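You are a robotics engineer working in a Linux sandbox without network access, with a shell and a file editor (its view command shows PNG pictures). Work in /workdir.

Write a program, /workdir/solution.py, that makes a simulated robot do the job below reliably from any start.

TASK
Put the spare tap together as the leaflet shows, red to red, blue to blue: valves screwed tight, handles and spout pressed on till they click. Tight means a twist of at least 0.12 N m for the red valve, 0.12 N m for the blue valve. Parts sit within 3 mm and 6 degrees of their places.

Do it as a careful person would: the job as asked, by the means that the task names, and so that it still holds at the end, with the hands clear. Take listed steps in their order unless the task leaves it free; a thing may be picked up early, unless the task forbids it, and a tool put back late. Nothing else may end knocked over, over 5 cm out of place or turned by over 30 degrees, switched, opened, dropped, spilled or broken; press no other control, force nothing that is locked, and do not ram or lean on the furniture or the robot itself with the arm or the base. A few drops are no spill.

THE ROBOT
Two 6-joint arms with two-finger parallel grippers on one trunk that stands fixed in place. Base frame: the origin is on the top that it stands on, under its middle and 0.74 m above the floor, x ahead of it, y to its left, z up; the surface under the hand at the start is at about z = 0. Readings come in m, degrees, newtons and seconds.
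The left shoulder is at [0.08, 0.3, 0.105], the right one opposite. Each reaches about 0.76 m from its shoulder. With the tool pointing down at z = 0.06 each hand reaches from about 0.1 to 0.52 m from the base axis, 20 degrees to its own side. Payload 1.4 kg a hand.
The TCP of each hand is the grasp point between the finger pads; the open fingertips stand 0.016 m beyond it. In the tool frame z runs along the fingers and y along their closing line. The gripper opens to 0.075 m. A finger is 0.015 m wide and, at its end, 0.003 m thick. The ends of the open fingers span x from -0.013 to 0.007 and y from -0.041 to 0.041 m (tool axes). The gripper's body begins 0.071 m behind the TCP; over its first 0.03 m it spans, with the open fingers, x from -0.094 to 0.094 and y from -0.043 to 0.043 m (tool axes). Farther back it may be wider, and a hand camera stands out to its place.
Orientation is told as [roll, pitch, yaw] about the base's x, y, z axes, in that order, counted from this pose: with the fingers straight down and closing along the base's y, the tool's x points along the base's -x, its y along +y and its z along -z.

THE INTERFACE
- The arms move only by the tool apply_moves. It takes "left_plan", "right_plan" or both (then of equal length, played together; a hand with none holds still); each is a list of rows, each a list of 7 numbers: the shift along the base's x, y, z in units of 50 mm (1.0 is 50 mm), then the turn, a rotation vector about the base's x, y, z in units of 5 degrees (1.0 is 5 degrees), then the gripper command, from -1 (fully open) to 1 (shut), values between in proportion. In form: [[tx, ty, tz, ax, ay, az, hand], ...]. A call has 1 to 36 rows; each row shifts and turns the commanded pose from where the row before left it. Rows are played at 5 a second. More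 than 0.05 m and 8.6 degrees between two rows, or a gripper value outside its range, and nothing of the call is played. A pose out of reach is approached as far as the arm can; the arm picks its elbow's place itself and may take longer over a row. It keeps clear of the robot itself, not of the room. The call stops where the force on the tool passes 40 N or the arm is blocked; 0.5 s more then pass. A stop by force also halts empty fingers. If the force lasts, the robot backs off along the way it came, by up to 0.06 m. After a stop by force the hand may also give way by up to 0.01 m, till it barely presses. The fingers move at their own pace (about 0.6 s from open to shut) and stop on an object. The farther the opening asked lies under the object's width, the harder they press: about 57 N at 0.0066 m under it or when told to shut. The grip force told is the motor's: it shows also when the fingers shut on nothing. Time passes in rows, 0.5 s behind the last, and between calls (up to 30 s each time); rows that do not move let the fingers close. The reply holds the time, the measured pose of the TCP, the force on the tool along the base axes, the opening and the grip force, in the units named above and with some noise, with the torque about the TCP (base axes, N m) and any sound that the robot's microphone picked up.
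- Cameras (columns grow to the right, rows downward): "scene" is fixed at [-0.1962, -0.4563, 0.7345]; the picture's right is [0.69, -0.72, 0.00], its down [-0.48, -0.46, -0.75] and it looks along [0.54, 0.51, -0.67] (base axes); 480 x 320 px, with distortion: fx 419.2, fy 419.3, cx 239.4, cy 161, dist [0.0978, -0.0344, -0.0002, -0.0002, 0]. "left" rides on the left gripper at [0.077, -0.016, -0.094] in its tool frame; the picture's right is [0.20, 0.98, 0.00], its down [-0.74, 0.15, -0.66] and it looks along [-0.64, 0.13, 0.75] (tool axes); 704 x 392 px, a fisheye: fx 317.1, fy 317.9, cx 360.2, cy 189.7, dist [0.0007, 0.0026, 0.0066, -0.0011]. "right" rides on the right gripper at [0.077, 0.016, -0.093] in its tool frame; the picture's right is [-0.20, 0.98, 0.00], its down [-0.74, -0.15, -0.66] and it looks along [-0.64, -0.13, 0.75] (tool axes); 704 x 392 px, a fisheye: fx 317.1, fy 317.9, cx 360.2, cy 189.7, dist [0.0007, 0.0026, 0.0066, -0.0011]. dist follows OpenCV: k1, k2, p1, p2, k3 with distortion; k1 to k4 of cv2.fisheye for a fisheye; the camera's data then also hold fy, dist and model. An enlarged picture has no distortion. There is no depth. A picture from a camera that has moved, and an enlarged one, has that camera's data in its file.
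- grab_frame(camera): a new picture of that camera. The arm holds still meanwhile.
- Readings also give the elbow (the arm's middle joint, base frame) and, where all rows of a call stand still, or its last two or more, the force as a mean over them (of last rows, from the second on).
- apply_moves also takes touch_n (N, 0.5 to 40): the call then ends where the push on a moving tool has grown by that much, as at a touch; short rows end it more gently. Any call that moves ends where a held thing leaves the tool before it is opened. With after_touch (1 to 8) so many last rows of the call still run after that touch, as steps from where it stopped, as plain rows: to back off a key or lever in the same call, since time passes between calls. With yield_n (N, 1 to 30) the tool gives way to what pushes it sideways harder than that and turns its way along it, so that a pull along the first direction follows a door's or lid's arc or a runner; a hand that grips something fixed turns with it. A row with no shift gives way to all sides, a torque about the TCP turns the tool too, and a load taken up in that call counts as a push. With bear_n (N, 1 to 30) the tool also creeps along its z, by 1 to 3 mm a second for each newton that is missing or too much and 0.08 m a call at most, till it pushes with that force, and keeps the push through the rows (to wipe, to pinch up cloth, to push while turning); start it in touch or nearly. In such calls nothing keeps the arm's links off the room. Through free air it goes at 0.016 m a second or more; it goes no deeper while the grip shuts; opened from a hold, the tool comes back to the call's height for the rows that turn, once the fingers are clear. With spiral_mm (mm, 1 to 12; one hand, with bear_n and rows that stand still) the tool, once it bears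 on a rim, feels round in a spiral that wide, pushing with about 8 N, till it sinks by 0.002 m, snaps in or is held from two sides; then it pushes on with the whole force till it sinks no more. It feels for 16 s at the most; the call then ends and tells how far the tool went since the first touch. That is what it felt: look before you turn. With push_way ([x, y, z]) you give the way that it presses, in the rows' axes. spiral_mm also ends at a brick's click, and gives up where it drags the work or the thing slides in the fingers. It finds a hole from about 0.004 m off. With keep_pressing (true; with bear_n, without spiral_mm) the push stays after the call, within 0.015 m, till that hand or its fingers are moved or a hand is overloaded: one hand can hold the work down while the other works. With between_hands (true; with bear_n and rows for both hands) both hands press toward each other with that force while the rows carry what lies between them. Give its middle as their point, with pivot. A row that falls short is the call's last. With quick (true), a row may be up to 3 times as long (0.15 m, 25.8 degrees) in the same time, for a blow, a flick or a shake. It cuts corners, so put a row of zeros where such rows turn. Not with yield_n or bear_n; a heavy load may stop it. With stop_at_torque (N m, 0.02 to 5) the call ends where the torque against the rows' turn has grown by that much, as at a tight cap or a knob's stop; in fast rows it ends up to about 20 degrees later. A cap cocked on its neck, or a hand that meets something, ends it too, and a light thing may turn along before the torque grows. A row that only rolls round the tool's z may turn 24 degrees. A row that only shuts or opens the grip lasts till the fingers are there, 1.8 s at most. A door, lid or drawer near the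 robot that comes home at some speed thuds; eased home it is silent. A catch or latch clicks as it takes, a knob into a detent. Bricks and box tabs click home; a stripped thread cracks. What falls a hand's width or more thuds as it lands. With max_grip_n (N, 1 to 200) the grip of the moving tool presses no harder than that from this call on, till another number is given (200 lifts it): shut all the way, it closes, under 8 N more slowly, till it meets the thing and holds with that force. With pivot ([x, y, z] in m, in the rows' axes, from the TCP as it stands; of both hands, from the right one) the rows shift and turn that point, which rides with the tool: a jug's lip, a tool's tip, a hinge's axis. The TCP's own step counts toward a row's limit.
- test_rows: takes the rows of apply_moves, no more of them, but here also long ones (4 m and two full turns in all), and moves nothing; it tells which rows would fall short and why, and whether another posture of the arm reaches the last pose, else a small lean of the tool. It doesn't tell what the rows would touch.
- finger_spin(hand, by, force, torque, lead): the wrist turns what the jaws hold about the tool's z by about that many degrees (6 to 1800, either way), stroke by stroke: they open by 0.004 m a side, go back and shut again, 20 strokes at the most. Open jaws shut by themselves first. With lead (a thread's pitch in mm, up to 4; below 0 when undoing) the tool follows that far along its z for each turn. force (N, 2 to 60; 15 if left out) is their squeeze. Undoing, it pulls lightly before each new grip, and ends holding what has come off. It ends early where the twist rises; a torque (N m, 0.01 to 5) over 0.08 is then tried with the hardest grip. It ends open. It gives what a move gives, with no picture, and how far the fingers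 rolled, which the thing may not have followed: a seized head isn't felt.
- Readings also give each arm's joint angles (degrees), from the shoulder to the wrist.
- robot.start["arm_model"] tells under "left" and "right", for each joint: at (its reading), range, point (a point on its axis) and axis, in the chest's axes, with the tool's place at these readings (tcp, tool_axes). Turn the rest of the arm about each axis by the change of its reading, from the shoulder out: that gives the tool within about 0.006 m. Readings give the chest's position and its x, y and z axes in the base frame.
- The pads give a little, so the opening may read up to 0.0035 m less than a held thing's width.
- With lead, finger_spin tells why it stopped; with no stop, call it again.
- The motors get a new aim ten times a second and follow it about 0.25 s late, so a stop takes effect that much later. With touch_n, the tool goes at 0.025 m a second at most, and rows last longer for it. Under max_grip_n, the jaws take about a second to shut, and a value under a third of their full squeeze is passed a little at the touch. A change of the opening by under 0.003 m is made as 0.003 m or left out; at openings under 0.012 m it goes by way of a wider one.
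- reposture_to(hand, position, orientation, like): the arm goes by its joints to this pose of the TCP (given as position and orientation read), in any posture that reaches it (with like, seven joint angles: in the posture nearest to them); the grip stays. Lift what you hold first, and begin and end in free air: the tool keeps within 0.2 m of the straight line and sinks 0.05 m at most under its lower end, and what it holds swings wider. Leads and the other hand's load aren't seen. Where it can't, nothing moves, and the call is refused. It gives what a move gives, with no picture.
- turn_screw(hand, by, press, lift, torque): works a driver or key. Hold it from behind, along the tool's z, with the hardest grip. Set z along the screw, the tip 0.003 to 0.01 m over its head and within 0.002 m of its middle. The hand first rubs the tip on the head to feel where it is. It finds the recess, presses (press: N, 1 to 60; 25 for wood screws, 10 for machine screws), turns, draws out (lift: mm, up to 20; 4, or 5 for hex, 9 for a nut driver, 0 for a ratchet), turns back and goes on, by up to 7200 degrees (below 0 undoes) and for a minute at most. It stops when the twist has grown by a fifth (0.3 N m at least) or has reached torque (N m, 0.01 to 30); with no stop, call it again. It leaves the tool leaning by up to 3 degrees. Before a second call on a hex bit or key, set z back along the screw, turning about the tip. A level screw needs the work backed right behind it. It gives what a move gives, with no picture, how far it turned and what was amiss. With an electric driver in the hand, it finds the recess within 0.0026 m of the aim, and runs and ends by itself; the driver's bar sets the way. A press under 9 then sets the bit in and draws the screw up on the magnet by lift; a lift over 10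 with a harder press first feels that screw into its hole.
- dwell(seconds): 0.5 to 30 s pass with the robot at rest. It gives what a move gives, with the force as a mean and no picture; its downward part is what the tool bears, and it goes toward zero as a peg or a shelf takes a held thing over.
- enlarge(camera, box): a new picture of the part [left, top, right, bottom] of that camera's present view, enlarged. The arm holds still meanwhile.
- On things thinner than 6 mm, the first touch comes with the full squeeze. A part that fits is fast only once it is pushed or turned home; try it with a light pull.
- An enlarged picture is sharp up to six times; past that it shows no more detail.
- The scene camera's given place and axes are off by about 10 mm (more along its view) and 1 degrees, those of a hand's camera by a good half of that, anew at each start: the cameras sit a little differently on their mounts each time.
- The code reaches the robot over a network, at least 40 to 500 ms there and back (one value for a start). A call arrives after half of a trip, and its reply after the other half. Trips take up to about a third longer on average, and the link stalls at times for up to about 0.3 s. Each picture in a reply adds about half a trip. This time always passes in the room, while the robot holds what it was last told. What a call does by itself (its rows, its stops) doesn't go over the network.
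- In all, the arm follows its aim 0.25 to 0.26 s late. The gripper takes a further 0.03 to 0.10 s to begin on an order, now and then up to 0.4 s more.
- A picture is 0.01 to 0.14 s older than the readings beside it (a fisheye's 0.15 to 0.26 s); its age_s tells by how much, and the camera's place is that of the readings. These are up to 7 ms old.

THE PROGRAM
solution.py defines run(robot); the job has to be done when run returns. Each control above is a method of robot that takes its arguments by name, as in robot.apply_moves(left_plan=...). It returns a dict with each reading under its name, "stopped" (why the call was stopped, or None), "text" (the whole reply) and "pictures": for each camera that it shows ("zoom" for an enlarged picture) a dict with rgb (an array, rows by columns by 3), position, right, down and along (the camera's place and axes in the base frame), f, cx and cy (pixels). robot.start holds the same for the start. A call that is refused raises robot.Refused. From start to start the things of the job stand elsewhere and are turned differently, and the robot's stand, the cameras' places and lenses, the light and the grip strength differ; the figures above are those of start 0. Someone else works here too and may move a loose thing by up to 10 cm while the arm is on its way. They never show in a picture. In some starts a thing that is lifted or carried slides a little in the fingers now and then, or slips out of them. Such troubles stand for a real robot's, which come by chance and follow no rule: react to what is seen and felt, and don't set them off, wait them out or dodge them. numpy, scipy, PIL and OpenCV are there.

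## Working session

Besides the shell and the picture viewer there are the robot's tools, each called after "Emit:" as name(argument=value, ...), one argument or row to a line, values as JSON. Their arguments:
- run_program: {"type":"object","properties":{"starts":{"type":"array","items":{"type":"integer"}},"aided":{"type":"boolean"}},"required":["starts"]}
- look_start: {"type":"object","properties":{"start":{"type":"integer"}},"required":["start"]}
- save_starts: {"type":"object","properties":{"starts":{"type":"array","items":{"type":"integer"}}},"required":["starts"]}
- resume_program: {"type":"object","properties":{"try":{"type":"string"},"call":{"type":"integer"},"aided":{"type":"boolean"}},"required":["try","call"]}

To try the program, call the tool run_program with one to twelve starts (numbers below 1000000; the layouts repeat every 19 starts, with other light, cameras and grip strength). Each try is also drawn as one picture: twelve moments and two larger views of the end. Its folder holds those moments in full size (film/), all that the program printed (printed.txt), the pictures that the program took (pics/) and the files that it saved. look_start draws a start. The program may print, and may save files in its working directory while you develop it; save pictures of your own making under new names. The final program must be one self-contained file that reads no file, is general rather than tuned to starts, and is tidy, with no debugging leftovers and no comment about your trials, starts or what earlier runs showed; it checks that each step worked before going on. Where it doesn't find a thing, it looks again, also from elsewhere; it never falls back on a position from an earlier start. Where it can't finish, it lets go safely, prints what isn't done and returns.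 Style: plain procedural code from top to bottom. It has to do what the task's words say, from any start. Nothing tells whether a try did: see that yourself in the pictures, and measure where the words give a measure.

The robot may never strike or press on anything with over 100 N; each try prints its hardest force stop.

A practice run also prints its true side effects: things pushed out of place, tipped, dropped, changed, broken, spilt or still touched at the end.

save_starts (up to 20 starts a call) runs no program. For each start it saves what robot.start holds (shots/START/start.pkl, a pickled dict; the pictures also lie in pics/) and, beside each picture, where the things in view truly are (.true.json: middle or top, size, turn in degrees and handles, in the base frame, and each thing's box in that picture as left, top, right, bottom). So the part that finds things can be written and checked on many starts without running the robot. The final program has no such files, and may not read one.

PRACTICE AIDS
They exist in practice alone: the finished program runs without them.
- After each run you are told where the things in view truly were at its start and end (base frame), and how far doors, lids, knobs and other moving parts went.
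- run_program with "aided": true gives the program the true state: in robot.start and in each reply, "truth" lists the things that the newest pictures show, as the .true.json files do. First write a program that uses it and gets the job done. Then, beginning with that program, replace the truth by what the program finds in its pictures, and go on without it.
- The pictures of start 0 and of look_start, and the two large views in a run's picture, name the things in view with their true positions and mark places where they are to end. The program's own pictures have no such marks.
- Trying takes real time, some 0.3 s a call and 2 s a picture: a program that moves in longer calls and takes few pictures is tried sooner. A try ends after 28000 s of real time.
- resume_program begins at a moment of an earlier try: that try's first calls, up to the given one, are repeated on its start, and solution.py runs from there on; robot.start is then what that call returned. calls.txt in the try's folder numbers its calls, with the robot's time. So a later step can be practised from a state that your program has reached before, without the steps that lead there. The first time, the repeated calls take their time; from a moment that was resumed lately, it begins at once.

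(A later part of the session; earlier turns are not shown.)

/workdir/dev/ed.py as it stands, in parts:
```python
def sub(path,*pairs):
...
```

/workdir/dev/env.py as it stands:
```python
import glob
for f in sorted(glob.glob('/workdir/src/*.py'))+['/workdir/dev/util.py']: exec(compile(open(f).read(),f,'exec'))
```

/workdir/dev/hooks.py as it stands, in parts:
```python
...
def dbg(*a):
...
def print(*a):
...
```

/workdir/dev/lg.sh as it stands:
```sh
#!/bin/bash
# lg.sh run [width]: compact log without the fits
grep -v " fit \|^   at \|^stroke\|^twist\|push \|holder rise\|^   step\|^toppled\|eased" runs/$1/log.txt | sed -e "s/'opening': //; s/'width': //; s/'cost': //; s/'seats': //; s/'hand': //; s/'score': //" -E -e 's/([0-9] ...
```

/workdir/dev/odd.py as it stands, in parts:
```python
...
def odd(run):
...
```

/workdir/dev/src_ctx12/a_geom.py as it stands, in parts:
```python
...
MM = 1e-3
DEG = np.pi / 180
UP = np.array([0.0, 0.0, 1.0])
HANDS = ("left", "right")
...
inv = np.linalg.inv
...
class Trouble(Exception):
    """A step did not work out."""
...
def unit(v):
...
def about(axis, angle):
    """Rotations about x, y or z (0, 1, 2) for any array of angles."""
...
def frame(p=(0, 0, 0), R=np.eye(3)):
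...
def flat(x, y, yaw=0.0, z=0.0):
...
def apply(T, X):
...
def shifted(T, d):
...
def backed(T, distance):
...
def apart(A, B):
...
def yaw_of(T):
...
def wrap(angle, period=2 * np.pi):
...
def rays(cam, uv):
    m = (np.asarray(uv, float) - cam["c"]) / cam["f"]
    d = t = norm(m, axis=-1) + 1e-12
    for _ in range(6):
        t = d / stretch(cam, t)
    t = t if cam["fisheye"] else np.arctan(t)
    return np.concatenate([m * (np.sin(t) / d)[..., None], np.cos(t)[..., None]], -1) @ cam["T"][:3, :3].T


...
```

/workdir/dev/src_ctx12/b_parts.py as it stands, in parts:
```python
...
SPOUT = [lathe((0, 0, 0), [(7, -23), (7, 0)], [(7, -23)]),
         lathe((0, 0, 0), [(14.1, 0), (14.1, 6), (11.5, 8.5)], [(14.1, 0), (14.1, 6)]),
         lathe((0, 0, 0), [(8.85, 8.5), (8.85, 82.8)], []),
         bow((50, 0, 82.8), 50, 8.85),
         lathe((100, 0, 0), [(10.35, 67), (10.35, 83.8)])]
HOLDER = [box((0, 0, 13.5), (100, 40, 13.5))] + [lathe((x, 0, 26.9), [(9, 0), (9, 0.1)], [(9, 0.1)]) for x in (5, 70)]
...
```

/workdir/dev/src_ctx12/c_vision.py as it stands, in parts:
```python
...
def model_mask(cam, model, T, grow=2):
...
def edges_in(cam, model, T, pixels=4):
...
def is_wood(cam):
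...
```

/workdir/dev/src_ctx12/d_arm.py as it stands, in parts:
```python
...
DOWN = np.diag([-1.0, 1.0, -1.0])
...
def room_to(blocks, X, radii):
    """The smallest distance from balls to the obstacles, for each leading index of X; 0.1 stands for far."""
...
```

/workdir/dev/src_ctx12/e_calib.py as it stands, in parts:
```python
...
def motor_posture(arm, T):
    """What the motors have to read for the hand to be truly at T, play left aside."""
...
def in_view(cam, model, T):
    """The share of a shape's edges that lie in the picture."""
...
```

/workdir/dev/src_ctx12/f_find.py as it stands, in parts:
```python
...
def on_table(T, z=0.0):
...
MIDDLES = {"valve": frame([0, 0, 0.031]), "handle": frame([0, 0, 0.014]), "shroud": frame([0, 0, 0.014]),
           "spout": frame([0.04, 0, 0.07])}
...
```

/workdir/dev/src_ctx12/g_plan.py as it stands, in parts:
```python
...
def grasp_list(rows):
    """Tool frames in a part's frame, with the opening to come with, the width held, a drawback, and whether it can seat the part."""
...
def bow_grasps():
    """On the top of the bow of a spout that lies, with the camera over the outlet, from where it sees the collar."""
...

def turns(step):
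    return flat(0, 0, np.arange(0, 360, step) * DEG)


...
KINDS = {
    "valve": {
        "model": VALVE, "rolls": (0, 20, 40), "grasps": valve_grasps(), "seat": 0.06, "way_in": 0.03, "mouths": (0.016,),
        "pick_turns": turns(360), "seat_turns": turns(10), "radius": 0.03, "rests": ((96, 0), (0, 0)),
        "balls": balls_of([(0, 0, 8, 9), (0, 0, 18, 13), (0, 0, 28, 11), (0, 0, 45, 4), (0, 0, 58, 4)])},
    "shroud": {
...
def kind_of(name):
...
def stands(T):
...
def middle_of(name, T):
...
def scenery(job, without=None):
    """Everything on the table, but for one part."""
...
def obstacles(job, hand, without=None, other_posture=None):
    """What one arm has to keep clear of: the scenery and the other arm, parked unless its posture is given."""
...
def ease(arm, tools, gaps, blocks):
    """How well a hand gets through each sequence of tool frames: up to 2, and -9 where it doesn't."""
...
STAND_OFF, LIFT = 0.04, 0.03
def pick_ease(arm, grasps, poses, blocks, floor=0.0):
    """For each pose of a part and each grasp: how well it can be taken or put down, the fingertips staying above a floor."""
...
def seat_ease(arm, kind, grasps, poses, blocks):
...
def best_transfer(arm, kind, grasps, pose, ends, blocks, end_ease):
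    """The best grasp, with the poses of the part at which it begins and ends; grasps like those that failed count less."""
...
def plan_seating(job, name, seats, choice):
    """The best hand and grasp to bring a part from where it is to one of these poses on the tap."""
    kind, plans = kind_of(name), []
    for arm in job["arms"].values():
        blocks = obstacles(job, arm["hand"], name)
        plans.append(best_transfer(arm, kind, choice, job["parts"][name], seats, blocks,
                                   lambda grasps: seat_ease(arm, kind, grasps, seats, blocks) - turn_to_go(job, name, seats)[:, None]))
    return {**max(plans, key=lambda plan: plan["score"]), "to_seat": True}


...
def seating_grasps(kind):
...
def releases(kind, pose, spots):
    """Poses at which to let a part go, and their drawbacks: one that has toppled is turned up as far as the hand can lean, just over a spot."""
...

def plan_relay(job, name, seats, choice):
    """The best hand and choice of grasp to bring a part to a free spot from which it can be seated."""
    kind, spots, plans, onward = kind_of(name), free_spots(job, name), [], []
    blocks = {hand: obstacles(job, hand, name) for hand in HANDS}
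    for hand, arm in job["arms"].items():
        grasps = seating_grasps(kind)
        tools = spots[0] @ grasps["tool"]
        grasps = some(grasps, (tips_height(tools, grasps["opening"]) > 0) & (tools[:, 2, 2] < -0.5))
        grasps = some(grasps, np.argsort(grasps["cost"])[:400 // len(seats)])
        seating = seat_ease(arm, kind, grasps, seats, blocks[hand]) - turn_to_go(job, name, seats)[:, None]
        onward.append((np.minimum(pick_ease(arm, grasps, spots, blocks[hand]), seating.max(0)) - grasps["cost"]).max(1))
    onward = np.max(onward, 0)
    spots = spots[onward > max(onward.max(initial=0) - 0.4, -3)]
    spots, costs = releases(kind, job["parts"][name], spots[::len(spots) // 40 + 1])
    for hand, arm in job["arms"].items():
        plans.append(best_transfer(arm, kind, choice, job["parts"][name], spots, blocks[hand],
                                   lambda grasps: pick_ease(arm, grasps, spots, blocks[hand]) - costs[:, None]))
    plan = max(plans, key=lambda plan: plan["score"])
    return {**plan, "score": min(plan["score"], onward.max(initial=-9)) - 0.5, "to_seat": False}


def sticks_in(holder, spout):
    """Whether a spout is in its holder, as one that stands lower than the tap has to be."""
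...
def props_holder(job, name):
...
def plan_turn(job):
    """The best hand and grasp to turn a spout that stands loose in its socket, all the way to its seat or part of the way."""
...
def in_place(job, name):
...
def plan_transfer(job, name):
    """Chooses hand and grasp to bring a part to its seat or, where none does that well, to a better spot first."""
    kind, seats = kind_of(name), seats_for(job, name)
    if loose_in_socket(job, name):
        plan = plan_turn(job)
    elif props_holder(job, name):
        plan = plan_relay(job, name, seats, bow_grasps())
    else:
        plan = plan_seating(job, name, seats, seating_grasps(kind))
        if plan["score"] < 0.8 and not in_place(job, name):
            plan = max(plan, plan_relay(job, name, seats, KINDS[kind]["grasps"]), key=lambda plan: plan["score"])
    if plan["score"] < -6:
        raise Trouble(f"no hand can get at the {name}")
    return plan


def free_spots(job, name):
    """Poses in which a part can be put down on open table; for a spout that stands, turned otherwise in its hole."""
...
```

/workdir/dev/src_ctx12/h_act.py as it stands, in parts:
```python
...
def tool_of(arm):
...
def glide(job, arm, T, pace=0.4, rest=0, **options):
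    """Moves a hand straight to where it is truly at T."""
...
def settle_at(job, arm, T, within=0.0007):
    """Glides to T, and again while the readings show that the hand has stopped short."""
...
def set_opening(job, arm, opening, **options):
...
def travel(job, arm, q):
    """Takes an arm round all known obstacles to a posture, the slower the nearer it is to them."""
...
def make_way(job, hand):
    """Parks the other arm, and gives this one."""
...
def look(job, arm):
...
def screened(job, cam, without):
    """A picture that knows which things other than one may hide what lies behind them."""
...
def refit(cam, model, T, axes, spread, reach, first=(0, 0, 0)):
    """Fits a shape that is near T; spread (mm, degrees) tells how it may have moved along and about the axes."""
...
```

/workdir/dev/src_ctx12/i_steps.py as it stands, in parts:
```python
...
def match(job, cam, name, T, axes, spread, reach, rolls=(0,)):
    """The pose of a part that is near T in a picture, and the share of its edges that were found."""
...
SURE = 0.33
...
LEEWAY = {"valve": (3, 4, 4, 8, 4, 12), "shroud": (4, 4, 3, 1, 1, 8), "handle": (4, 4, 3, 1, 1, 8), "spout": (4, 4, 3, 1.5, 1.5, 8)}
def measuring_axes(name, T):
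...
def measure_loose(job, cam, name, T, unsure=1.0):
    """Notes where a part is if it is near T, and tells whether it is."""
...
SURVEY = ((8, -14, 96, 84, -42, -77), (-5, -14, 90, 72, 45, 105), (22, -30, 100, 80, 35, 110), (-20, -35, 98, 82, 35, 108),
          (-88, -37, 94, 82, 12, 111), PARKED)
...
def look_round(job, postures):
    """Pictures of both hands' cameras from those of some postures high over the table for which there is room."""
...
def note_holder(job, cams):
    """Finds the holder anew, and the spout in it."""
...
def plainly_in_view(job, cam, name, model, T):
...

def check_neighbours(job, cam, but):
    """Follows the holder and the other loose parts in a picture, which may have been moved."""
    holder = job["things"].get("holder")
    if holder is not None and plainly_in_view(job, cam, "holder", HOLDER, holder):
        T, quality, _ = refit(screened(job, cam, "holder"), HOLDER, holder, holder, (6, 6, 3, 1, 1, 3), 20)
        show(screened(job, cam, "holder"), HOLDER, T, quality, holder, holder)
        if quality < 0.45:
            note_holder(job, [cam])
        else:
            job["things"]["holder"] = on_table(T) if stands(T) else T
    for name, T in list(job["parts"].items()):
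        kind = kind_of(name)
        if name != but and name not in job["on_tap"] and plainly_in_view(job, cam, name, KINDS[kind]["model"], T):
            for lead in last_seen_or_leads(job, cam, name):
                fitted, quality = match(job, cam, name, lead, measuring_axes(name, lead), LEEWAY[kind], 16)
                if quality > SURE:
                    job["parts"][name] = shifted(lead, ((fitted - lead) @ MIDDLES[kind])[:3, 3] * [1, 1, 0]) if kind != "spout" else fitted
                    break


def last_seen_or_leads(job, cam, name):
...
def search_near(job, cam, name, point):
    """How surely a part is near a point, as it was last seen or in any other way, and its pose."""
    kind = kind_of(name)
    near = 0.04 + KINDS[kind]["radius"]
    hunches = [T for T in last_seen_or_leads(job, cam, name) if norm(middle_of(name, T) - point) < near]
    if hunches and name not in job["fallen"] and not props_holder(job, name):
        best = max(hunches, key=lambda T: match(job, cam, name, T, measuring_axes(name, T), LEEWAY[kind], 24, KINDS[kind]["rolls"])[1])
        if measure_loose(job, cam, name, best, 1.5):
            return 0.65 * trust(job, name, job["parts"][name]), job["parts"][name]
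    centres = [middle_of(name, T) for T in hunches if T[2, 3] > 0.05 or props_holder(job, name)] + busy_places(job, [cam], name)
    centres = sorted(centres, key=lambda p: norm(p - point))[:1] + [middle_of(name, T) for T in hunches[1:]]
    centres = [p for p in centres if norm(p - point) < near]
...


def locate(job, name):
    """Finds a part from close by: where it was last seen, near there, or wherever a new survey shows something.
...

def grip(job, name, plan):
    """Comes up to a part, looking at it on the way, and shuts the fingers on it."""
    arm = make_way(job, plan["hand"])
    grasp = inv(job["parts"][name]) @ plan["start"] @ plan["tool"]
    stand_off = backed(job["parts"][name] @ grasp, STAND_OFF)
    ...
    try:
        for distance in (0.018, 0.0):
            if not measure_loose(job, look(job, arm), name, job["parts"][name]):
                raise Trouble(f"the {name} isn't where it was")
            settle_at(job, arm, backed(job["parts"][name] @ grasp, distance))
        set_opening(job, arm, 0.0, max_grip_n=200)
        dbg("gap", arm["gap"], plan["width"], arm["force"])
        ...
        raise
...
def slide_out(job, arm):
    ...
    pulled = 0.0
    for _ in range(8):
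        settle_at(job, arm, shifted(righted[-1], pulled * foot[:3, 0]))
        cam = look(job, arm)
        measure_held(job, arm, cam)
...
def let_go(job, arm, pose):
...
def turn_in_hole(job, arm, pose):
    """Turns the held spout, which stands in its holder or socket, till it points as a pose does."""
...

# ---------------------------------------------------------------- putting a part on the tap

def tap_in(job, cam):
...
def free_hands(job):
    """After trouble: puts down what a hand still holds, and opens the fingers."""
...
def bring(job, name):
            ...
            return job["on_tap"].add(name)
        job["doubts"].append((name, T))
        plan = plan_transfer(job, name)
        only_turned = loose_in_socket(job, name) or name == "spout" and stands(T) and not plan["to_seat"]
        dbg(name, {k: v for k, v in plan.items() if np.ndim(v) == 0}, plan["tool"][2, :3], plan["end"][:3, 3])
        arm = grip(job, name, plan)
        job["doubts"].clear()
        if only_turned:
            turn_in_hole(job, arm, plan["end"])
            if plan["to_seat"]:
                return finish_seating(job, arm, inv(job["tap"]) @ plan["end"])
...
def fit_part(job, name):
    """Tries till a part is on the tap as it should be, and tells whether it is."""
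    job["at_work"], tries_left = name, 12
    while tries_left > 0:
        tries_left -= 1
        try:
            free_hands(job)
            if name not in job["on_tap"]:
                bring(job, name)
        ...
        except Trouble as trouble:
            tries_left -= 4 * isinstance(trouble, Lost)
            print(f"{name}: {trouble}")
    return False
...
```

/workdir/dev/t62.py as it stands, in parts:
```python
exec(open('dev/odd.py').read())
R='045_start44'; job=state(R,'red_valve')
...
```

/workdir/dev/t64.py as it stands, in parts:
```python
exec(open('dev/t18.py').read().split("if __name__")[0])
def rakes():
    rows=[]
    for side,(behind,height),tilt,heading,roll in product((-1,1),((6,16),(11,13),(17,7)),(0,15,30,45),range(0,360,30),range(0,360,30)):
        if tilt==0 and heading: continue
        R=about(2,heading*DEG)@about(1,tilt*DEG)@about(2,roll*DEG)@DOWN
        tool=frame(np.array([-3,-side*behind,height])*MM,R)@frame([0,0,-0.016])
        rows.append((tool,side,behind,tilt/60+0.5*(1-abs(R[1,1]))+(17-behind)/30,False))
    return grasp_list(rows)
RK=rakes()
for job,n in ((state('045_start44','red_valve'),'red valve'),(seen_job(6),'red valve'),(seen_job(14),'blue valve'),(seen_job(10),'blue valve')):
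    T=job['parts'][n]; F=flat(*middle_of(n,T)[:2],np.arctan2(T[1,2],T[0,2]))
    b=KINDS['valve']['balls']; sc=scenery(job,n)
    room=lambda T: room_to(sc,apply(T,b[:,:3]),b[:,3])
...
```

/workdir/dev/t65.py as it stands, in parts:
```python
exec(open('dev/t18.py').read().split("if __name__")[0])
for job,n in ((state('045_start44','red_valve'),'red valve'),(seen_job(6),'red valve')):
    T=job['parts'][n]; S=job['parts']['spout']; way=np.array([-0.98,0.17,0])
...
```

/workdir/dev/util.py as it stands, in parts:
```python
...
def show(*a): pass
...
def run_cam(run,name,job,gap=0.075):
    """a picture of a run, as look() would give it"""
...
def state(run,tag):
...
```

View /workdir/v/a.jpg

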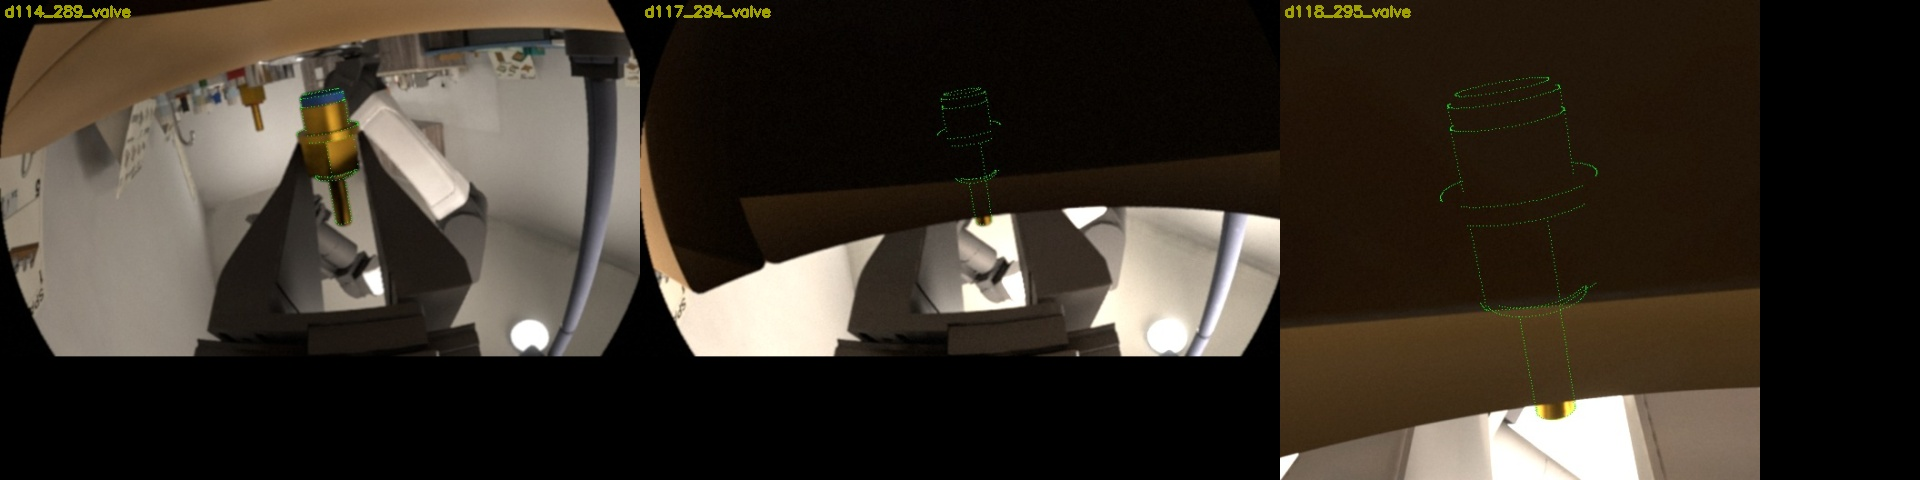

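```bash
cd /workdir; cat > dev/t66.py <<'EOF'
exec(open('dev/odd.py').read())
import os
for R in sys.argv[1:]:
    job=state(R,'red_valve'); H=job['things']['holder']; out=[]
    job['arms']=state(R,'spout')['arms']
    for a in job['arms'].values(): a['load']=None
    names=sorted((f[:-4] for f in os.listdir(f'runs/{R}/pics') if f.endswith('.png') and 'zoom' not in f and 'scene' not in f),key=lambda n:int(n.split('_')[0]))[13:]
    for n in names:
        cam=run_cam(R,n,job)
        if cam['T'][2,3]<0.17 or cam['T'][2,2]>-0.7: continue
        view=screened(job,cam,'holder'); k=len(edges_in(view,HOLDER,H)[0])
        if k<60: continue
        cov=model_mask(cam,HOLDER[:1],H,0)&~cam['hidden']
        T,q,_=refit(view,HOLDER,H,H,(6,6,3,1,1,3),20)
        out.append('%s:n%d d%.0f q%.2f w%.2f m%.0f'%(n[:5],k,apart(cam['T'],H)*100,q,is_wood(cam)[cov].mean(),apart(T,H)*1e3))
    print(R,' | '.join(out),flush=True)
EOF
(python3 dev/t66.py 045_start42 045_start43 045_start45 > v/o1.txt 2>&1 &); python3 dev/t66.py 045_start46 045_start47 > v/o2.txt 2>&1; sleep 25; cat v/o1.txt v/o2.txt
```

```text
045_start42 023_r:n149 d47 q0.83 w0.88 m5 | 026_l:n63 d29 q0.68 w0.85 m4 | 159_l:n130 d34 q0.76 w0.82 m4 | 180_r:n171 d24 q0.80 w0.90 m7 | 189_r:n170 d27 q0.81 w0.89 m7 | 213_r:n116 d35 q0.80 w0.78 m5 | 221_r:n115 d35 q0.80 w0.79 m4 | 232_l:n215 d35 q0.67 w0.84 m2 | 236_l:n211 d32 q0.71 w0.86 m1 | 295_l:n215 d35 q0.67 w0.84 m1 | 320_l:n107 d47 q0.73 w0.73 m3 | 324_l:n105 d46 q0.73 w0.73 m3 | 326_l:n105 d46 q0.71 w0.72 m3 | 331_l:n93 d45 q0.71 w0.70 m3 | 363_l:n210 d37 q0.69 w0.81 m5 | 369_l:n216 d36 q0.72 w0.81 m5 | 371_l:n216 d36 q0.73 w0.81 m5 | 374_l:n223 d34 q0.77 w0.81 m4 | 381_l:n170 d36 q0.72 w0.74 m4 | 427_l:n131 d49 q0.68 w0.73 m4 | 480_l:n127 d39 q0.77 w0.77 m3 | 483_l:n184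 d41 q0.73 w0.72 m5 | 489_r:n214 d26 q0.73 w0.66 m6 | 495_r:n163 d24 q0.67 w0.65 m5 | 502_r:n146 d23 q0.67 w0.50 m5 | 508_r:n129 d35 q0.77 w0.95 m8 | 513_l:n120 d24 q0.79 w0.91 m3 | 517_l:n148 d23 q0.77 w0.92 m4 | 525_l:n219 d21 q0.75 w0.89 m3 | 534_l:n160 d23 q0.74 w0.91 m3 | 542_l:n156 d24 q0.74 w0.91 m3 | 544_l:n156 d24 q0.75 w0.91 m3
045_start43 023_r:n163 d43 q0.87 w0.91 m5 | 026_r:n165 d26 q0.82 w0.84 m6 | 155_r:n87 d24 q0.80 w0.84 m3 | 183_r:n174 d28 q0.75 w0.94 m4 | 305_l:n112 d51 q0.73 w0.33 m2 | 310_l:n110 d51 q0.75 w0.32 m2 | 312_l:n110 d51 q0.73 w0.29 m3 | 319_l:n115 d50 q0.74 w0.28 m3 | 322_l:n113 d50 q0.75 w0.27 m4 | 329_l:n108 d49 q0.68 w0.06 m4 | 471_r:n62 d37 q0.86 w0.85 m5 | 475_l:n135 d40 q0.73 w0.68 m7 | 481_r:n216 d25 q0.72 w0.66 m6 | 485_r:n210 d23 q0.70 w0.61 m6 | 489_r:n184 d22 q0.63 w0.45 m6 | 498_r:n200 d24 q0.54 w0.41 m7 | 506_r:n206 d25 q0.55 w0.40 m6 | 508_r:n205 d25 q0.54 w0.40 m7
045_start45 023_r:n173 d47 q0.78 w0.88 m5 | 026_r:n139 d28 q0.83 w0.85 m5 | 054_r:n114 d39 q0.80 w0.80 m7 | 059_r:n103 d38 q0.84 w0.78 m8 | 064_r:n101 d38 q0.82 w0.78 m9 | 076_l:n109 d41 q0.82 w0.75 m11 | 079_l:n98 d38 q0.81 w0.72 m11 | 150_l:n111 d41 q0.82 w0.75 m12 | 182_l:n138 d31 q0.64 w0.54 m10 | 189_l:n156 d29 q0.50 w0.53 m9 | 293_l:n78 d40 q0.81 w0.74 m11 | 298_l:n80 d40 q0.83 w0.74 m11 | 303_l:n84 d40 q0.83 w0.74 m11 | 305_l:n84 d40 q0.83 w0.74 m11 | 309_l:n83 d38 q0.84 w0.69 m11 | 315_l:n64 d41 q0.83 w0.72 m9 | 340_l:n151 d33 q0.59 w0.58 m17 | 346_l:n154 d33 q0.65 w0.55 m16 | 353_l:n157 d33 q0.61 w0.57 m16 | 356_l:n157 d33 q0.67 w0.57 m17 | 359_l:n153 d33 q0.66 w0.58 m16 | 361_l:n153 d33 q0.66 w0.58 m17 | 365_l:n155 d30 q0.57 w0.46 m16 | 373_l:n158 d30 q0.55 w0.48 m16 | 379_l:n166 d34 q0.71 w0.60 m19 | 426_l:n122 d45 q0.82 w0.82 m10 | 429_l:n95 d31 q0.84 w0.81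 m6 | 471_r:n74 d36 q0.78 w0.53 m5 | 474_r:n83 d34 q0.83 w0.91 m2 | 478_r:n166 d24 q0.74 w0.65 m3 | 482_r:n194 d22 q0.76 w0.62 m3 | 487_r:n164 d21 q0.65 w0.45 m5 | 497_r:n156 d23 q0.71 w0.42 m4 | 505_r:n183 d24 q0.58 w0.28 m3 | 507_r:n183 d24 q0.58 w0.28 m3 | 510_r:n187 d24 q0.58 w0.28 m3 | 522_r:n81 d34 q0.79 w0.80 m3 | 526_l:n203 d34 q0.78 w0.78 m9 | 553_r:n102 d41 q0.84 w0.79 m7 | 575_r:n196 d38 q0.84 w0.85 m9 | 580_r:n198 d38 q0.84 w0.85 m9 | 586_r:n193 d38 q0.84 w0.85 m9 | 598_r:n201 d37 q0.84 w0.84 m9 | 602_r:n193 d36 q0.82 w0.82 m9 | 612_l:n129 d59 q0.66 w0.70 m5 | 617_l:n163 d41 q0.85 w0.82 m18 | 623_l:n176 d39 q0.85 w0.84 m17 | 629_l:n191 d37 q0.84 w0.84 m18 | 643_l:n174 d39 q0.85 w0.81 m19 | 647_l:n198 d38 q0.85 w0.82 m19 | 654_l:n200 d36 q0.85 w0.82 m19 | 684_l:n123 d57 q0.82 w0.88 m8
045_start46 023_r:n161 d42 q0.77 w0.81 m2 | 055_r:n63 d43 q0.79 w0.39 m4 | 060_r:n61 d42 q0.79 w0.43 m5 | 140_r:n92 d29 q0.72 w0.74 m3 | 495_r:n65 d36 q0.75 w0.76 m4 | 501_l:n193 d39 q0.23 w0.35 m6 | 506_r:n208 d25 q0.76 w0.73 m2 | 510_r:n205 d23 q0.72 w0.67 m3 | 516_r:n185 d22 q0.59 w0.44 m3 | 526_r:n185 d24 q0.66 w0.43 m3 | 534_r:n200 d25 q0.64 w0.43 m2 | 536_r:n200 d25 q0.63 w0.43 m2 | 559_l:n99 d60 q0.14 w0.01 m30
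045_start47 023_r:n156 d50 q0.72 w0.90 m6 | 026_l:n121 d32 q0.78 w0.71 m19 | 151_r:n191 d29 q0.81 w0.94 m5 | 256_l:n140 d36 q0.78 w0.53 m26 | 258_l:n107 d38 q0.68 w0.66 m24 | 263_l:n65 d42 q0.43 w0.42 m5 | 326_l:n189 d38 q0.50 w0.25 m9 | 332_l:n187 d38 q0.49 w0.23 m13 | 334_l:n187 d38 q0.49 w0.23 m11 | 339_l:n185 d36 q0.48 w0.17 m13 | 345_l:n159 d35 q0.76 w0.26 m19 | 423_l:n142 d38 q0.73 w0.71 m1 | 426_l:n132 d42 q0.73 w0.68 m19 | 432_r:n157 d26 q0.65 w0.60 m2 | 438_r:n152 d24 q0.70 w0.62 m1 | 445_r:n116 d23 q0.71 w0.61 m2 | 452_l:n171 d41 q0.73 w0.70 m18 | 457_l:n184 d26 q0.77 w0.92 m20 | 463_l:n234 d25 q0.72 w0.92 m20 | 468_l:n223 d23 q0.63 w0.87 m19 | 477_l:n237 d24 q0.68 w0.89 m19 | 485_l:n231 d26 q0.71 w0.89 m20 | 487_l:n231 d26 q0.72 w0.89 m19
```

```bash
cd /workdir; sed -n 92,101p src/e_calib.py; sed -n 1,31p src/a_geom.py; cat > dev/e1.py <<'EOF'
exec(open('dev/ed.py').read())
sub('g_plan.py',
'''def turns(step):''','''def rakes():
    """Shut fingers that come down on the back of a valve's hexagon, or behind it, to roll it along y; the valve lies along x."""
    rows = []
    for (behind, height), tilt, heading, roll in product(((5, 17), (9, 15), (13, 11), (18, 7)), (0, 15, 30, 45), range(0, 360, 20), range(0, 360, 20)):
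        R = about(2, heading * DEG) @ about(1, tilt * DEG) @ about(2, roll * DEG) @ DOWN
        if tilt or not heading:
            rows.append((frame([0, -behind * MM, height * MM], R) @ frame([0, 0, -0.016]), 0.0, 0.0,
                         tilt / 90 + 0.4 * (1 - abs(R[1, 1])) + (18 - behind) / 40, False))
    return grasp_list(rows)


def turns(step):''',
'''def plan_relay(job, name, seats, choice):
    """The best hand and choice of grasp to bring a part to a free spot from which it can be seated."""
    kind, spots, plans, onward = kind_of(name), free_spots(job, name), [], []
    blocks = {hand: obstacles(job, hand, name) for hand in HANDS}
    for hand, arm in job["arms"].items():
        grasps = seating_grasps(kind)
''','''def plan_moving(job, name, spots, costs, choice):
    """The best hand and choice of grasp to bring a part to one of these spots, each of which has its drawback."""
    plans = []
    for arm in job["arms"].values():
        blocks = obstacles(job, arm["hand"], name)
        plans.append(best_transfer(arm, kind_of(name), choice, job["parts"][name], spots, blocks,
                                   lambda grasps: pick_ease(arm, grasps, spots, blocks) - costs[:, None]))
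    return max(plans, key=lambda plan: plan["score"])


def plan_relay(job, name, seats, choice):
    """The best hand and choice of grasp to bring a part to a free spot from which it can be seated."""
    kind, spots, onward = kind_of(name), free_spots(job, name), []
    for arm in job["arms"].values():
        grasps, blocks = seating_grasps(kind), obstacles(job, arm["hand"], name)
''',
'''seat_ease(arm, kind, grasps, seats, blocks[hand]) - turn''','''seat_ease(arm, kind, grasps, seats, blocks) - turn''',
'''pick_ease(arm, grasps, spots, blocks[hand]), seating''','''pick_ease(arm, grasps, spots, blocks), seating''',
'''    spots, costs = releases(kind, job["parts"][name], spots[::len(spots) // 40 + 1])
    for hand, arm in job["arms"].items():
        plans.append(best_transfer(arm, kind, choice, job["parts"][name], spots, blocks[hand],
                                   lambda grasps: pick_ease(arm, grasps, spots, blocks[hand]) - costs[:, None]))
    plan = max(plans, key=lambda plan: plan["score"])
''','''    plan = plan_moving(job, name, *releases(kind, job["parts"][name], spots[::len(spots) // 40 + 1]), choice)
''',
'''        plan = plan_turn(job)
    elif props_holder(job, name):
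        plan = plan_relay(job, name, seats, bow_grasps())
    else:
        plan = plan_seating(job, name, seats, seating_grasps(kind))
        if plan["score"] < 0.8 and not in_place(job, name):
            plan = max(plan, plan_relay(job, name, seats, KINDS[kind]["grasps"]), key=lambda plan: plan["score"])
    if plan["score"] < -6:
        raise Trouble(f"no hand can get at the {name}")
    return plan
''','''        return plan_turn(job)
    if props_holder(job, name):
        return plan_relay(job, name, seats, bow_grasps())
    plan = plan_seating(job, name, seats, seating_grasps(kind))
    if plan["score"] > 0.8 or in_place(job, name):
        return plan
    return max(plan, plan_relay(job, name, seats, KINDS[kind]["grasps"]), key=lambda plan: plan["score"])


def outlook(job, name, poses):
    """The score that the best plan for a part would have if some parts had these poses."""
    return plan_transfer({**job, "parts": job["parts"] | poses}, name)["score"]


def way_out(job, name):
    """The level direction in which a valve that lies close to something can roll clear of it; zero where there is none."""
    T, balls = job["parts"][name], KINDS["valve"]["balls"]
    if kind_of(name) != "valve" or stands(T):
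        return np.zeros(3)
    ways = np.outer((0, -1, 1), unit(np.cross(UP, T[:3, 2])))
    room = room_to(scenery(job, name), apply(T, balls[:, :3]) + 0.025 * ways[:, None], balls[:, 3])
    return ways[np.argmax(np.minimum(room, 0.025) + [0.008, 0, 0])]


def plan_rake(job, name, way):
    """The best hand and pose of its shut fingers to roll a valve that way."""
    T, choice, plans = job["parts"][name], rakes(), []
    tools = flat(*apply(T, [0, 0, 0.028])[:2], np.arctan2(-way[0], way[1]), middle_of(name, T)[2] - 0.012) @ choice["tool"]
    strokes = 0.018 - (choice["tool"] @ [0, 0, 0.016, 1])[:, 1]
    ends = frame(tools[:, :3, 3] + strokes[:, None] * way, tools[:, :3, :3])
    for arm in job["arms"].values():
        score = ease(arm, np.stack([backed(tools, STAND_OFF), backed(tools, 0.018), tools, ends, backed(ends, 0.03)], 1), 0.0,
                     obstacles(job, arm["hand"], name)) - choice["cost"]
        k = score.argmax()
        plans.append({"score": score[k], "hand": arm["hand"], "tool": inv(T) @ tools[k], "stroke": strokes[k] * way})
    return max(plans, key=lambda plan: plan["score"])
''')
sub('i_steps.py',
'''def check_neighbours(job, cam, but):
    """Follows the holder and the other loose parts in a picture, which may have been moved."""
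    holder = job["things"].get("holder")
    if holder is not None and plainly_in_view(job, cam, "holder", HOLDER, holder):
        T, quality, _ = refit(screened(job, cam, "holder"), HOLDER, holder, holder, (6, 6, 3, 1, 1, 3), 20)
        show(screened(job, cam, "holder"), HOLDER, T, quality, holder, holder)
        if quality < 0.45:
            note_holder(job, [cam])
        else:
            job["things"]["holder"] = on_table(T) if stands(T) else T
    for name, T in list(job["parts"].items()):
        kind = kind_of(name)
        if name != but and name not in job["on_tap"] and plainly_in_view(job, cam, name, KINDS[kind]["model"], T):
            for lead in last_seen_or_leads(job, cam, name):
                fitted, quality = match(job, cam, name, lead, measuring_axes(name, lead), LEEWAY[kind], 16)
                if quality > SURE:
                    job["parts"][name] = shifted(lead, ((fitted - lead) @ MIDDLES[kind])[:3, 3] * [1, 1, 0]) if kind != "spout" else fitted
                    break
''','''def holder_stays(job, cam, but):
    """False where a picture shows that the holder has moved; from close by, its pose and that of the spout in it are set right."""
    holder, view = job["things"].get("holder"), screened(job, cam, "holder")
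    if holder is None or len(edges_in(view, HOLDER, holder)[0]) < 90:
        return True
    T, quality, _ = refit(view, HOLDER, holder, holder, (6, 6, 3, 1, 1, 3), 20)
    show(view, HOLDER, T, quality, holder, holder)
    if quality > 0.5 and apart(cam["T"], holder) < 0.33:
        job["things"]["holder"] = on_table(T) if stands(T) else T
        if but != "spout" and "spout" in job["parts"] and sticks_in(holder, job["parts"]["spout"]):
            job["parts"]["spout"] = job["things"]["holder"] @ inv(holder) @ job["parts"]["spout"]
    return quality > 0.4


def follows(job, cam, name):
    """Notes where a picture shows a loose part that isn't at work, and tells whether it does."""
    kind = kind_of(name)
    for lead in [job["parts"][name]] if name == "spout" else last_seen_or_leads(job, cam, name):
        fitted, quality = match(job, cam, name, lead, measuring_axes(name, lead), LEEWAY[kind], 16)
        if quality > SURE:
            job["parts"][name] = fitted if name == "spout" else shifted(lead, ((fitted - lead) @ MIDDLES[kind])[:3, 3] * [1, 1, 0])
            return True
    return False


def check_neighbours(job, cam, but):
    """Follows the holder and the other loose parts in a picture, since they may have been moved; looks round if a big one has."""
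    in_order = holder_stays(job, cam, but)
    for name, T in list(job["parts"].items()):
        if name != but and name not in job["on_tap"] and plainly_in_view(job, cam, name, KINDS[kind_of(name)]["model"], T):
            in_order &= follows(job, cam, name) or name != "spout"
    if not in_order and but != "spout":
        note_holder(job, look_round(job, SURVEY))
''',
'''        if measure_loose(job, cam, name, best, 1.5):
''','''        if (name != "spout" or in_view(cam, SPOUT, best) > 0.75) and measure_loose(job, cam, name, best, 1.5):
''',
'''def grip(job, name, plan):
    """Comes up to a part, looking at it on the way, and shuts the fingers on it."""
''','''def come_up(job, arm, name, grasp, distances):
    """Looks at a part and brings the hand nearer to a grasp on it, once for each of these distances."""
    for distance in distances:
        if not measure_loose(job, look(job, arm), name, job["parts"][name]):
            raise Trouble(f"the {name} isn't where it was")
        settle_at(job, arm, backed(job["parts"][name] @ grasp, distance))


def grip(job, name, plan):
    """Comes up to a part and shuts the fingers on it."""
''',
'''        for distance in (0.018, 0.0):
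            if not measure_loose(job, look(job, arm), name, job["parts"][name]):
                raise Trouble(f"the {name} isn't where it was")
            settle_at(job, arm, backed(job["parts"][name] @ grasp, distance))
''','''        come_up(job, arm, name, grasp, (0.018, 0.0))
''',
'''# ---------------------------------------------------------------- putting a part on the tap
''','''def turns_spout_aside(job, name, freed):
    """Turns the spout in its holder if that makes more room for taking a part from a pose, and tells whether it did."""
    if name == "spout" or "spout" not in job["parts"] or not stands(job["parts"]["spout"]) or apart(job["parts"]["spout"], freed) > 0.25:
        return False
    locate(job, "spout")
    spots = free_spots(job, "spout")
    spots = spots[np.round(wrap(yaw_of(spots) - yaw_of(spots[0])) / DEG) % 30 == 0]
    gains = np.array([outlook(job, name, {name: freed, "spout": T}) for T in spots])
    gains -= gains[0]
    dbg("aside", np.round(wrap(yaw_of(spots) - yaw_of(spots[0])) / DEG), gains)
    plan = plan_moving(job, "spout", spots[gains > 0.6], gains.max() - gains[gains > 0.6], KINDS["spout"]["grasps"])
    dbg("aside", plan["score"], plan.get("hand"), yaw_of(plan["end"]) / DEG if "end" in plan else None)
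    if plan["score"] < -0.3:
        return False
    arm = grip(job, "spout", plan)
    turn_in_hole(job, arm, plan["end"])
    let_go(job, arm, tool_of(arm) @ arm["held"])
    return True


def makes_room(job, name, score):
    """Improves on a cramped part's poor score by turning the spout aside or rolling a valve out of its corner; tells whether it did."""
    way = way_out(job, name)
    freed = shifted(job["parts"][name], 0.02 * way)
    if turns_spout_aside(job, name, freed):
        return True
    if not way.any() or outlook(job, name, {name: freed}) < score + 0.4:
        return False
    plan = plan_rake(job, name, way)
    dbg("rake", plan["score"], plan["hand"], plan["stroke"], (job["parts"][name] @ plan["tool"])[:3, 2])
    if plan["score"] < score:
        return False
    arm = make_way(job, plan["hand"])
    set_opening(job, arm, 0.0)
    travel(job, arm, motor_posture(arm, backed(job["parts"][name] @ plan["tool"], STAND_OFF)))
    come_up(job, arm, name, plan["tool"], (0.028, 0.016))
    start = job["parts"][name] @ plan["tool"]
    for T in (start, shifted(start, plan["stroke"]), backed(shifted(start, plan["stroke"]), 0.03)):
        glide(job, arm, T, 0.1, 2)
        dbg("   raking", arm["force"], (tool_of(arm) - T)[:3, 3] / MM)
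    job["parts"][name] = shifted(job["parts"][name], 0.015 * way)
    return True


# ---------------------------------------------------------------- putting a part on the tap
''',
'''    for _ in range(6):
        locate(job, name)
''','''    for _ in range(8):
        locate(job, name)
''',
'''        job["doubts"].append((name, T))
        plan = plan_transfer(job, name)
''','''        plan = plan_transfer(job, name)
        dbg("score", plan["score"])
        if plan["score"] < 0.2 and makes_room(job, name, plan["score"]):
            continue
        job["doubts"].append((name, T))
        if plan["score"] < -6:
            raise Trouble(f"no hand can get at the {name}")
''',
'''    job["at_work"], tries_left = name, 12
    while tries_left > 0:
        tries_left -= 1
        try:
            free_hands(job)
''','''    job["at_work"], tries_left, troubled = name, 12, False
    while tries_left > 0:
        tries_left -= 1
        try:
            free_hands(job)
            if troubled and name not in job["fallen"] | job["on_tap"]:
                note_holder(job, look_round(job, SURVEY))
''',
'''            tries_left -= 4 * isinstance(trouble, Lost)
''','''            tries_left, troubled = tries_left - 4 * isinstance(trouble, Lost), True
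''')
EOF
python3 dev/e1.py && dev/build.sh dev/exp6.py runs/045_start44/state_red_valve.pkl && echo ok
```

```text
def stands_level(T, within=0.04):
    return abs(T[2, 3]) < within and angle_between(T[:3, 2], UP) < within * 4


def in_view(cam, model, T):
    """The share of a shape's edges that lie in the picture."""
    X = outline(model, apply(inv(T), cam["T"][:3, 3]), 0.004)[0]
    return shows(cam, project(cam, apply(T, X))).mean()


import re
from itertools import product

import cv2
import numpy as np
from scipy.optimize import least_squares
from scipy.spatial.transform import Rotation

MM = 1e-3
DEG = np.pi / 180
UP = np.array([0.0, 0.0, 1.0])
HANDS = ("left", "right")
SIDE = {"left": 1.0, "right": -1.0}
inv = np.linalg.inv
norm = np.linalg.norm


class Trouble(Exception):
    """A step did not work out."""


class Unsure(Trouble):
    """The pictures don't show well enough where a held part is."""


class Lost(Trouble):
    """A part was searched for everywhere in vain."""


# ---------------------------------------------------------------- frames

ok
```

Emit:
resume_program(
  try="045_start44",
  call=19,
)

```text
start 44: the program ran to its end; ended at 1465 s after 525 calls; force stops 0; side effects: none; picture: runs/047_start44/film.png
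truly, at the start (base frame, m): valve shroud middle [0.263, 0.348, 0.014], turned -27.0 degrees; red valve middle [0.16, -0.214, 0.013], turned 73.0 degrees; red cross handle middle [0.343, 0.241, 0.014], turned 26.0 degrees; blue valve middle [0.399, -0.21, 0.013], turned 164.0 degrees; blue cross handle middle [0.353, 0.114, 0.014], turned 30.0 degrees; swan spout middle [0.175, -0.112, 0.089], turned -101.0 degrees; valve holder middle [0.217, -0.191, 0.014], turned -97.0 degrees; tap leaflet middle [0.564, 0.097, 0.133], turned -90.0 degrees; filter spout middle [0.337, 0.598, 0.085], turned -30.0 degrees; spout holder middle [0.31, 0.63, 0.013], turned -90.0 degrees; flow knob middle [0.18, 0.63, 0.011], turned -90.0 degrees; filter housing middle [0.375, 0.735, 0.051], turned -90.0 degrees
truly, at the end (base frame, m): valve shroud middle [0.263, 0.348, 0.014], turned -27.0 degrees; valve shroud middle [0.11, 0.446, 0.014], turned 125.0 degrees; red valve middle [0.114, -0.229, 0.011], turned -169.0 degrees; red cross handle middle [0.343, 0.241, 0.014], turned 26.0 degrees; blue valve middle [0.399, -0.21, 0.013], turned 164.0 degrees; blue cross handle middle [0.353, 0.114, 0.014], turned 30.0 degrees; swan spout middle [0.224, -0.07, 0.088], turned 178.0 degrees; filter spout middle [0.337, 0.598, 0.085], turned -30.0 degrees; hose connector middle [0.27, 0.63, 0.036], turned -90.0 degrees; valve holder middle [0.21, -0.19, 0.014], turned -100.0 degrees; spout holder middle [0.31, 0.63, 0.013], turned -90.0 degrees; flow knob middle [0.18, 0.63, 0.011], turned -90.0 degrees; filter housing middle [0.28, 0.735, 0.051], turned -90.0 degrees; filter housing middle [0.185, 0.735, 0.051], turned -90.0 degrees; filter housing middle [0.375, 0.735, 0.051], turned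 -90.0 degrees
#105 red valve: the left hand met something
#169 red valve: the left hand met something
#201 red valve: the left arm didn't get where it should
#237 red valve: the right arm didn't get where it should
#286 red valve: the left hand met something
#348 red valve: no camera gets near enough
#362 red valve: the right arm didn't get where it should
#427 red valve: no camera gets near enough
#436 red valve: no camera gets near enough
#445 red valve: no camera gets near enough
#451 red valve: the red valve is nowhere to be seen
#515 red valve: no camera gets near enough
#537 red valve: no camera gets near enough
#543 red valve: the red valve is nowhere to be seen
#543 NOT DONE red valve
#544 DONE 0
```

```bash
cd /workdir; dev/lg.sh 047_start44 200 | head -70
```

```text
== mark red_valve call 19 t 0
score -2.52
holder flat/toppled 0.77 0.0
in socket? 0.0
aside [ 0. -30. -60. -90. 0. 30. 60. 90.] [0. 0. 2.46 2.69 0. 0. 0.57 2.46]
aside 0.62 right 81.02
gap 0.01 0.01 [1. 0.6 0. ]
score -1.25
holder flat/toppled 0.64 0.0
in socket? 0.0
aside [ 0. -30. -60. -90. 0. 30. 60. 90.] [ 0. 0. 0. 0. 0. -0.47 -3.51 -10.67]
aside -9 None None
rake 0.88 left [-0.02 0.01 0. ] [ 0.02 -0.5 -0.87]
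 raking [-0.4 3.3 7.1] [-0.22 0.22 5.64]
 raking [ 2.5 2. 10.3] [13.83 -9.23 5.56]
 raking [ 0.2 -0.8 -0.3] [-13.24 8.17 -11.95]
score -0.49
holder flat/toppled 0.64 0.0
in socket? 0.0
aside [ 0. -30. -60. -90. 0. 30. 60. 90.] [ 0. 0. 0. 0. 0. -0.11 -1.15 -1.15]
aside -9 None None
rake 1.02 right [-0.02 0.01 0. ] [ 0.02 -0.26 -0.97]
 raking [-3.5 10.5 31.4] [-0.09 0.34 6.25]
 raking [ 2.1 7.5 29.7] [17.6 -7.15 6.47]
 raking [-0.1 0.3 -0.8] [-17.16 6.47 -13.55]
score 0.31
red valve {0.03, 0.02, 0.76, True, 0.31, 'left', 'to_seat': True} [ 0.82 0. -0.57] [0.23 0.21 0.06]
 #103 left {} F [-0.8, 0.9, 0.0] gap 0.03 | left hand out of reach, approached as far as the arm can: row 1 (row 1: the arm would meet the robot's body; short by 0.00 m and 0.0 degrees)
!! red valve: the left hand met something
holder flat/toppled 0.76 0.0
score 0.06
holder flat/toppled 0.64 0.0
in socket? 0.0
aside [ 0. -30. -60. -90. 0. 30. 60. 90.] [ 0. 0. 0. 0. 0. 0. -2.28 -10.69]
aside -9 None None
rake 1.30 left [-0.02 0.01 0. ] [-0.15 -0.48 -0.87]
 raking [ 0.2 -0.2 1.1] [ 2.44 -1.76 3.86]
 raking [ 0.9 -1.6 0.1] [-0.18 0.78 -3.16]
 raking [-0.2 -0.8 -0.1] [-1.82 0.78 -0.45]
score 1.32
red valve {0.04, 0.02, 0.56, True, 1.32, 'left', 'to_seat': True} [ 0.82 0. -0.57] [0.23 0.21 0.06]
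 #164 left {} F [1.0, 0.8, 1.4] gap 0.04 | left hand out of reach, approached as far as the arm can: row 4 (row 4: the arm would meet the robot's body; short by 0.01 m and 2.0 degrees)
 #167 left {} F [0.0, 0.4, 1.4] gap 0.04 | left hand out of reach, approached as far as the arm can: row 1 (row 1: the arm would meet the robot's body; short by 0.01 m and 1.0 degrees)
 #169 left {} F [0.0, 0.9, 1.6] gap 0.04 | left hand out of reach, approached as far as the arm can: row 1 (row 1: the arm would meet the robot's body; short by 0.01 m and 2.0 degrees)
!! red valve: the left hand met something
holder flat/toppled 0.77 0.0
score 0.88
red valve {0.03, 0.02, 0.60, True, 0.88, 'left', 'to_seat': True} [ 0.82 0. -0.57] [0.23 0.21 0.06]
travel missed [-82.36 28.13 87.8 24.75 -6.08 -29.14] [-85.68 23.43 101.1 7.68 4.71 -19.89] [array([-76.15, 38.44, 63.53, 56.96, -21.71, -46.37]), array([-85.68, 23.43, 101.1 , 7.68, 4.71, -19.89])] [8
 #201 left {} F [1.5, 4.6, 10.0] gap 0.03 | left hand out of reach, approached as far as the arm can: row 1 (row 1: the arm would meet the robot's body; short by 0.00 m and 3.0 degrees)
travel missed [-82.36 28.12 87.78 24.77 -6.08 -29.14] [-85.68 23.43 101.1 7.68 4.71 -19.89] [array([-82.36, 28.13, 87.8 , 24.75, -6.08, -29.14]), array([-85.68, 23.43, 101.1 , 7.68, 4.71, -19.89])] [8
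!! red valve: the left arm didn't get where it should
travel missed [ -7.76 -16.2 100.26 78.82 41.76 79.7 ] [ -8. -14. 96. 84. 42. 77.] [array([-82.36, 28.12, 87.78, 24.77, -6.08, -29.14]), array([-73.26, 13.7 , 82.34, 36.2 , 0.93, -14.53]), array([-61.2
holder flat/toppled 0.77 0.0
score 0.81
red valve {0.03, 0.02, 0.65, True, 0.81, 'right', 'to_seat': True} [-0.91 0. -0.42] [0.23 0.21 0.06]
 #236 right {} F [-0.3, 0.5, 0.4] gap 0.03 | right hand out of reach, approached as far as the arm can: row 13 (row 13: the arm would meet the robot's body; short by 0.00 m and 3.0 degrees)
travel missed [ 77.36 1.8 126.95 79.99 -5.74 -28.88] [ 81.99 6.84 130.3 79.67 -7.24 -33.11] [array([-58.72, -37.98, 102.55, 82.34, 24.38, 110.27]), array([-37.15, -37.84, 104.2 , 82.84, 15.57, 87.96])
 #237 right {} F [-0.1, 0.6, 0.0] gap 0.03 | right hand out of reach, approached as far as the arm can: row 1 (row 1: the arm would meet the robot's body; short by 0.00 m and 3.0 degrees)
travel missed [ 77.42 1.86 126.97 80.03 -5.77 -28.98] [ 81.99 6.84 130.3 79.67 -7.24 -33.11] [array([ 77.36, 1.8 , 126.95, 79.99, -5.74, -28.88]), array([ 81.99, 6.84, 130.3 , 79.67, -7.24, -33.11])] 
!! red valve: the right arm didn't get where it should
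holder flat/toppled 0.76 0.0
likeliest red valve [0. 0. 0. 0. 0. 0. 0. 0. 0. 0. 0. 0.] [ 213.2 -275.06 13.06] [-0.99 0. -0.1 ]
score 0.69
red valve {0.03, 0.01, 0.54, False, 0.69, 'left', 'to_seat': False} [ 0.82 0. -0.57] [ 0.36 -0.15 0.02]
 #281 left {} F [-0.2, 0.1, -0.1] gap 0.03 | left hand out of reach, approached as far as the arm can: row 5 (row 5: the arm would meet the robot's body; short by 0.00 m and 0.0 degrees)
 #284 left {} F [-0.2, 0.3, -0.1] gap 0.03 | left hand out of reach, approached as far as the arm can: row 1 (row 1: the arm would meet the robot's body; short by 0.01 m and 1.0 degrees)
 #286 left {} F [0.7, 0.4, 1.0] gap 0.03 | left hand out of reach, approached as far as the arm can: row 1 (row 1: the arm would meet the robot's body; short by 0.00 m and 1.0 degrees)
!! red valve: the left hand met something
holder flat/toppled 0.77 0.0
```

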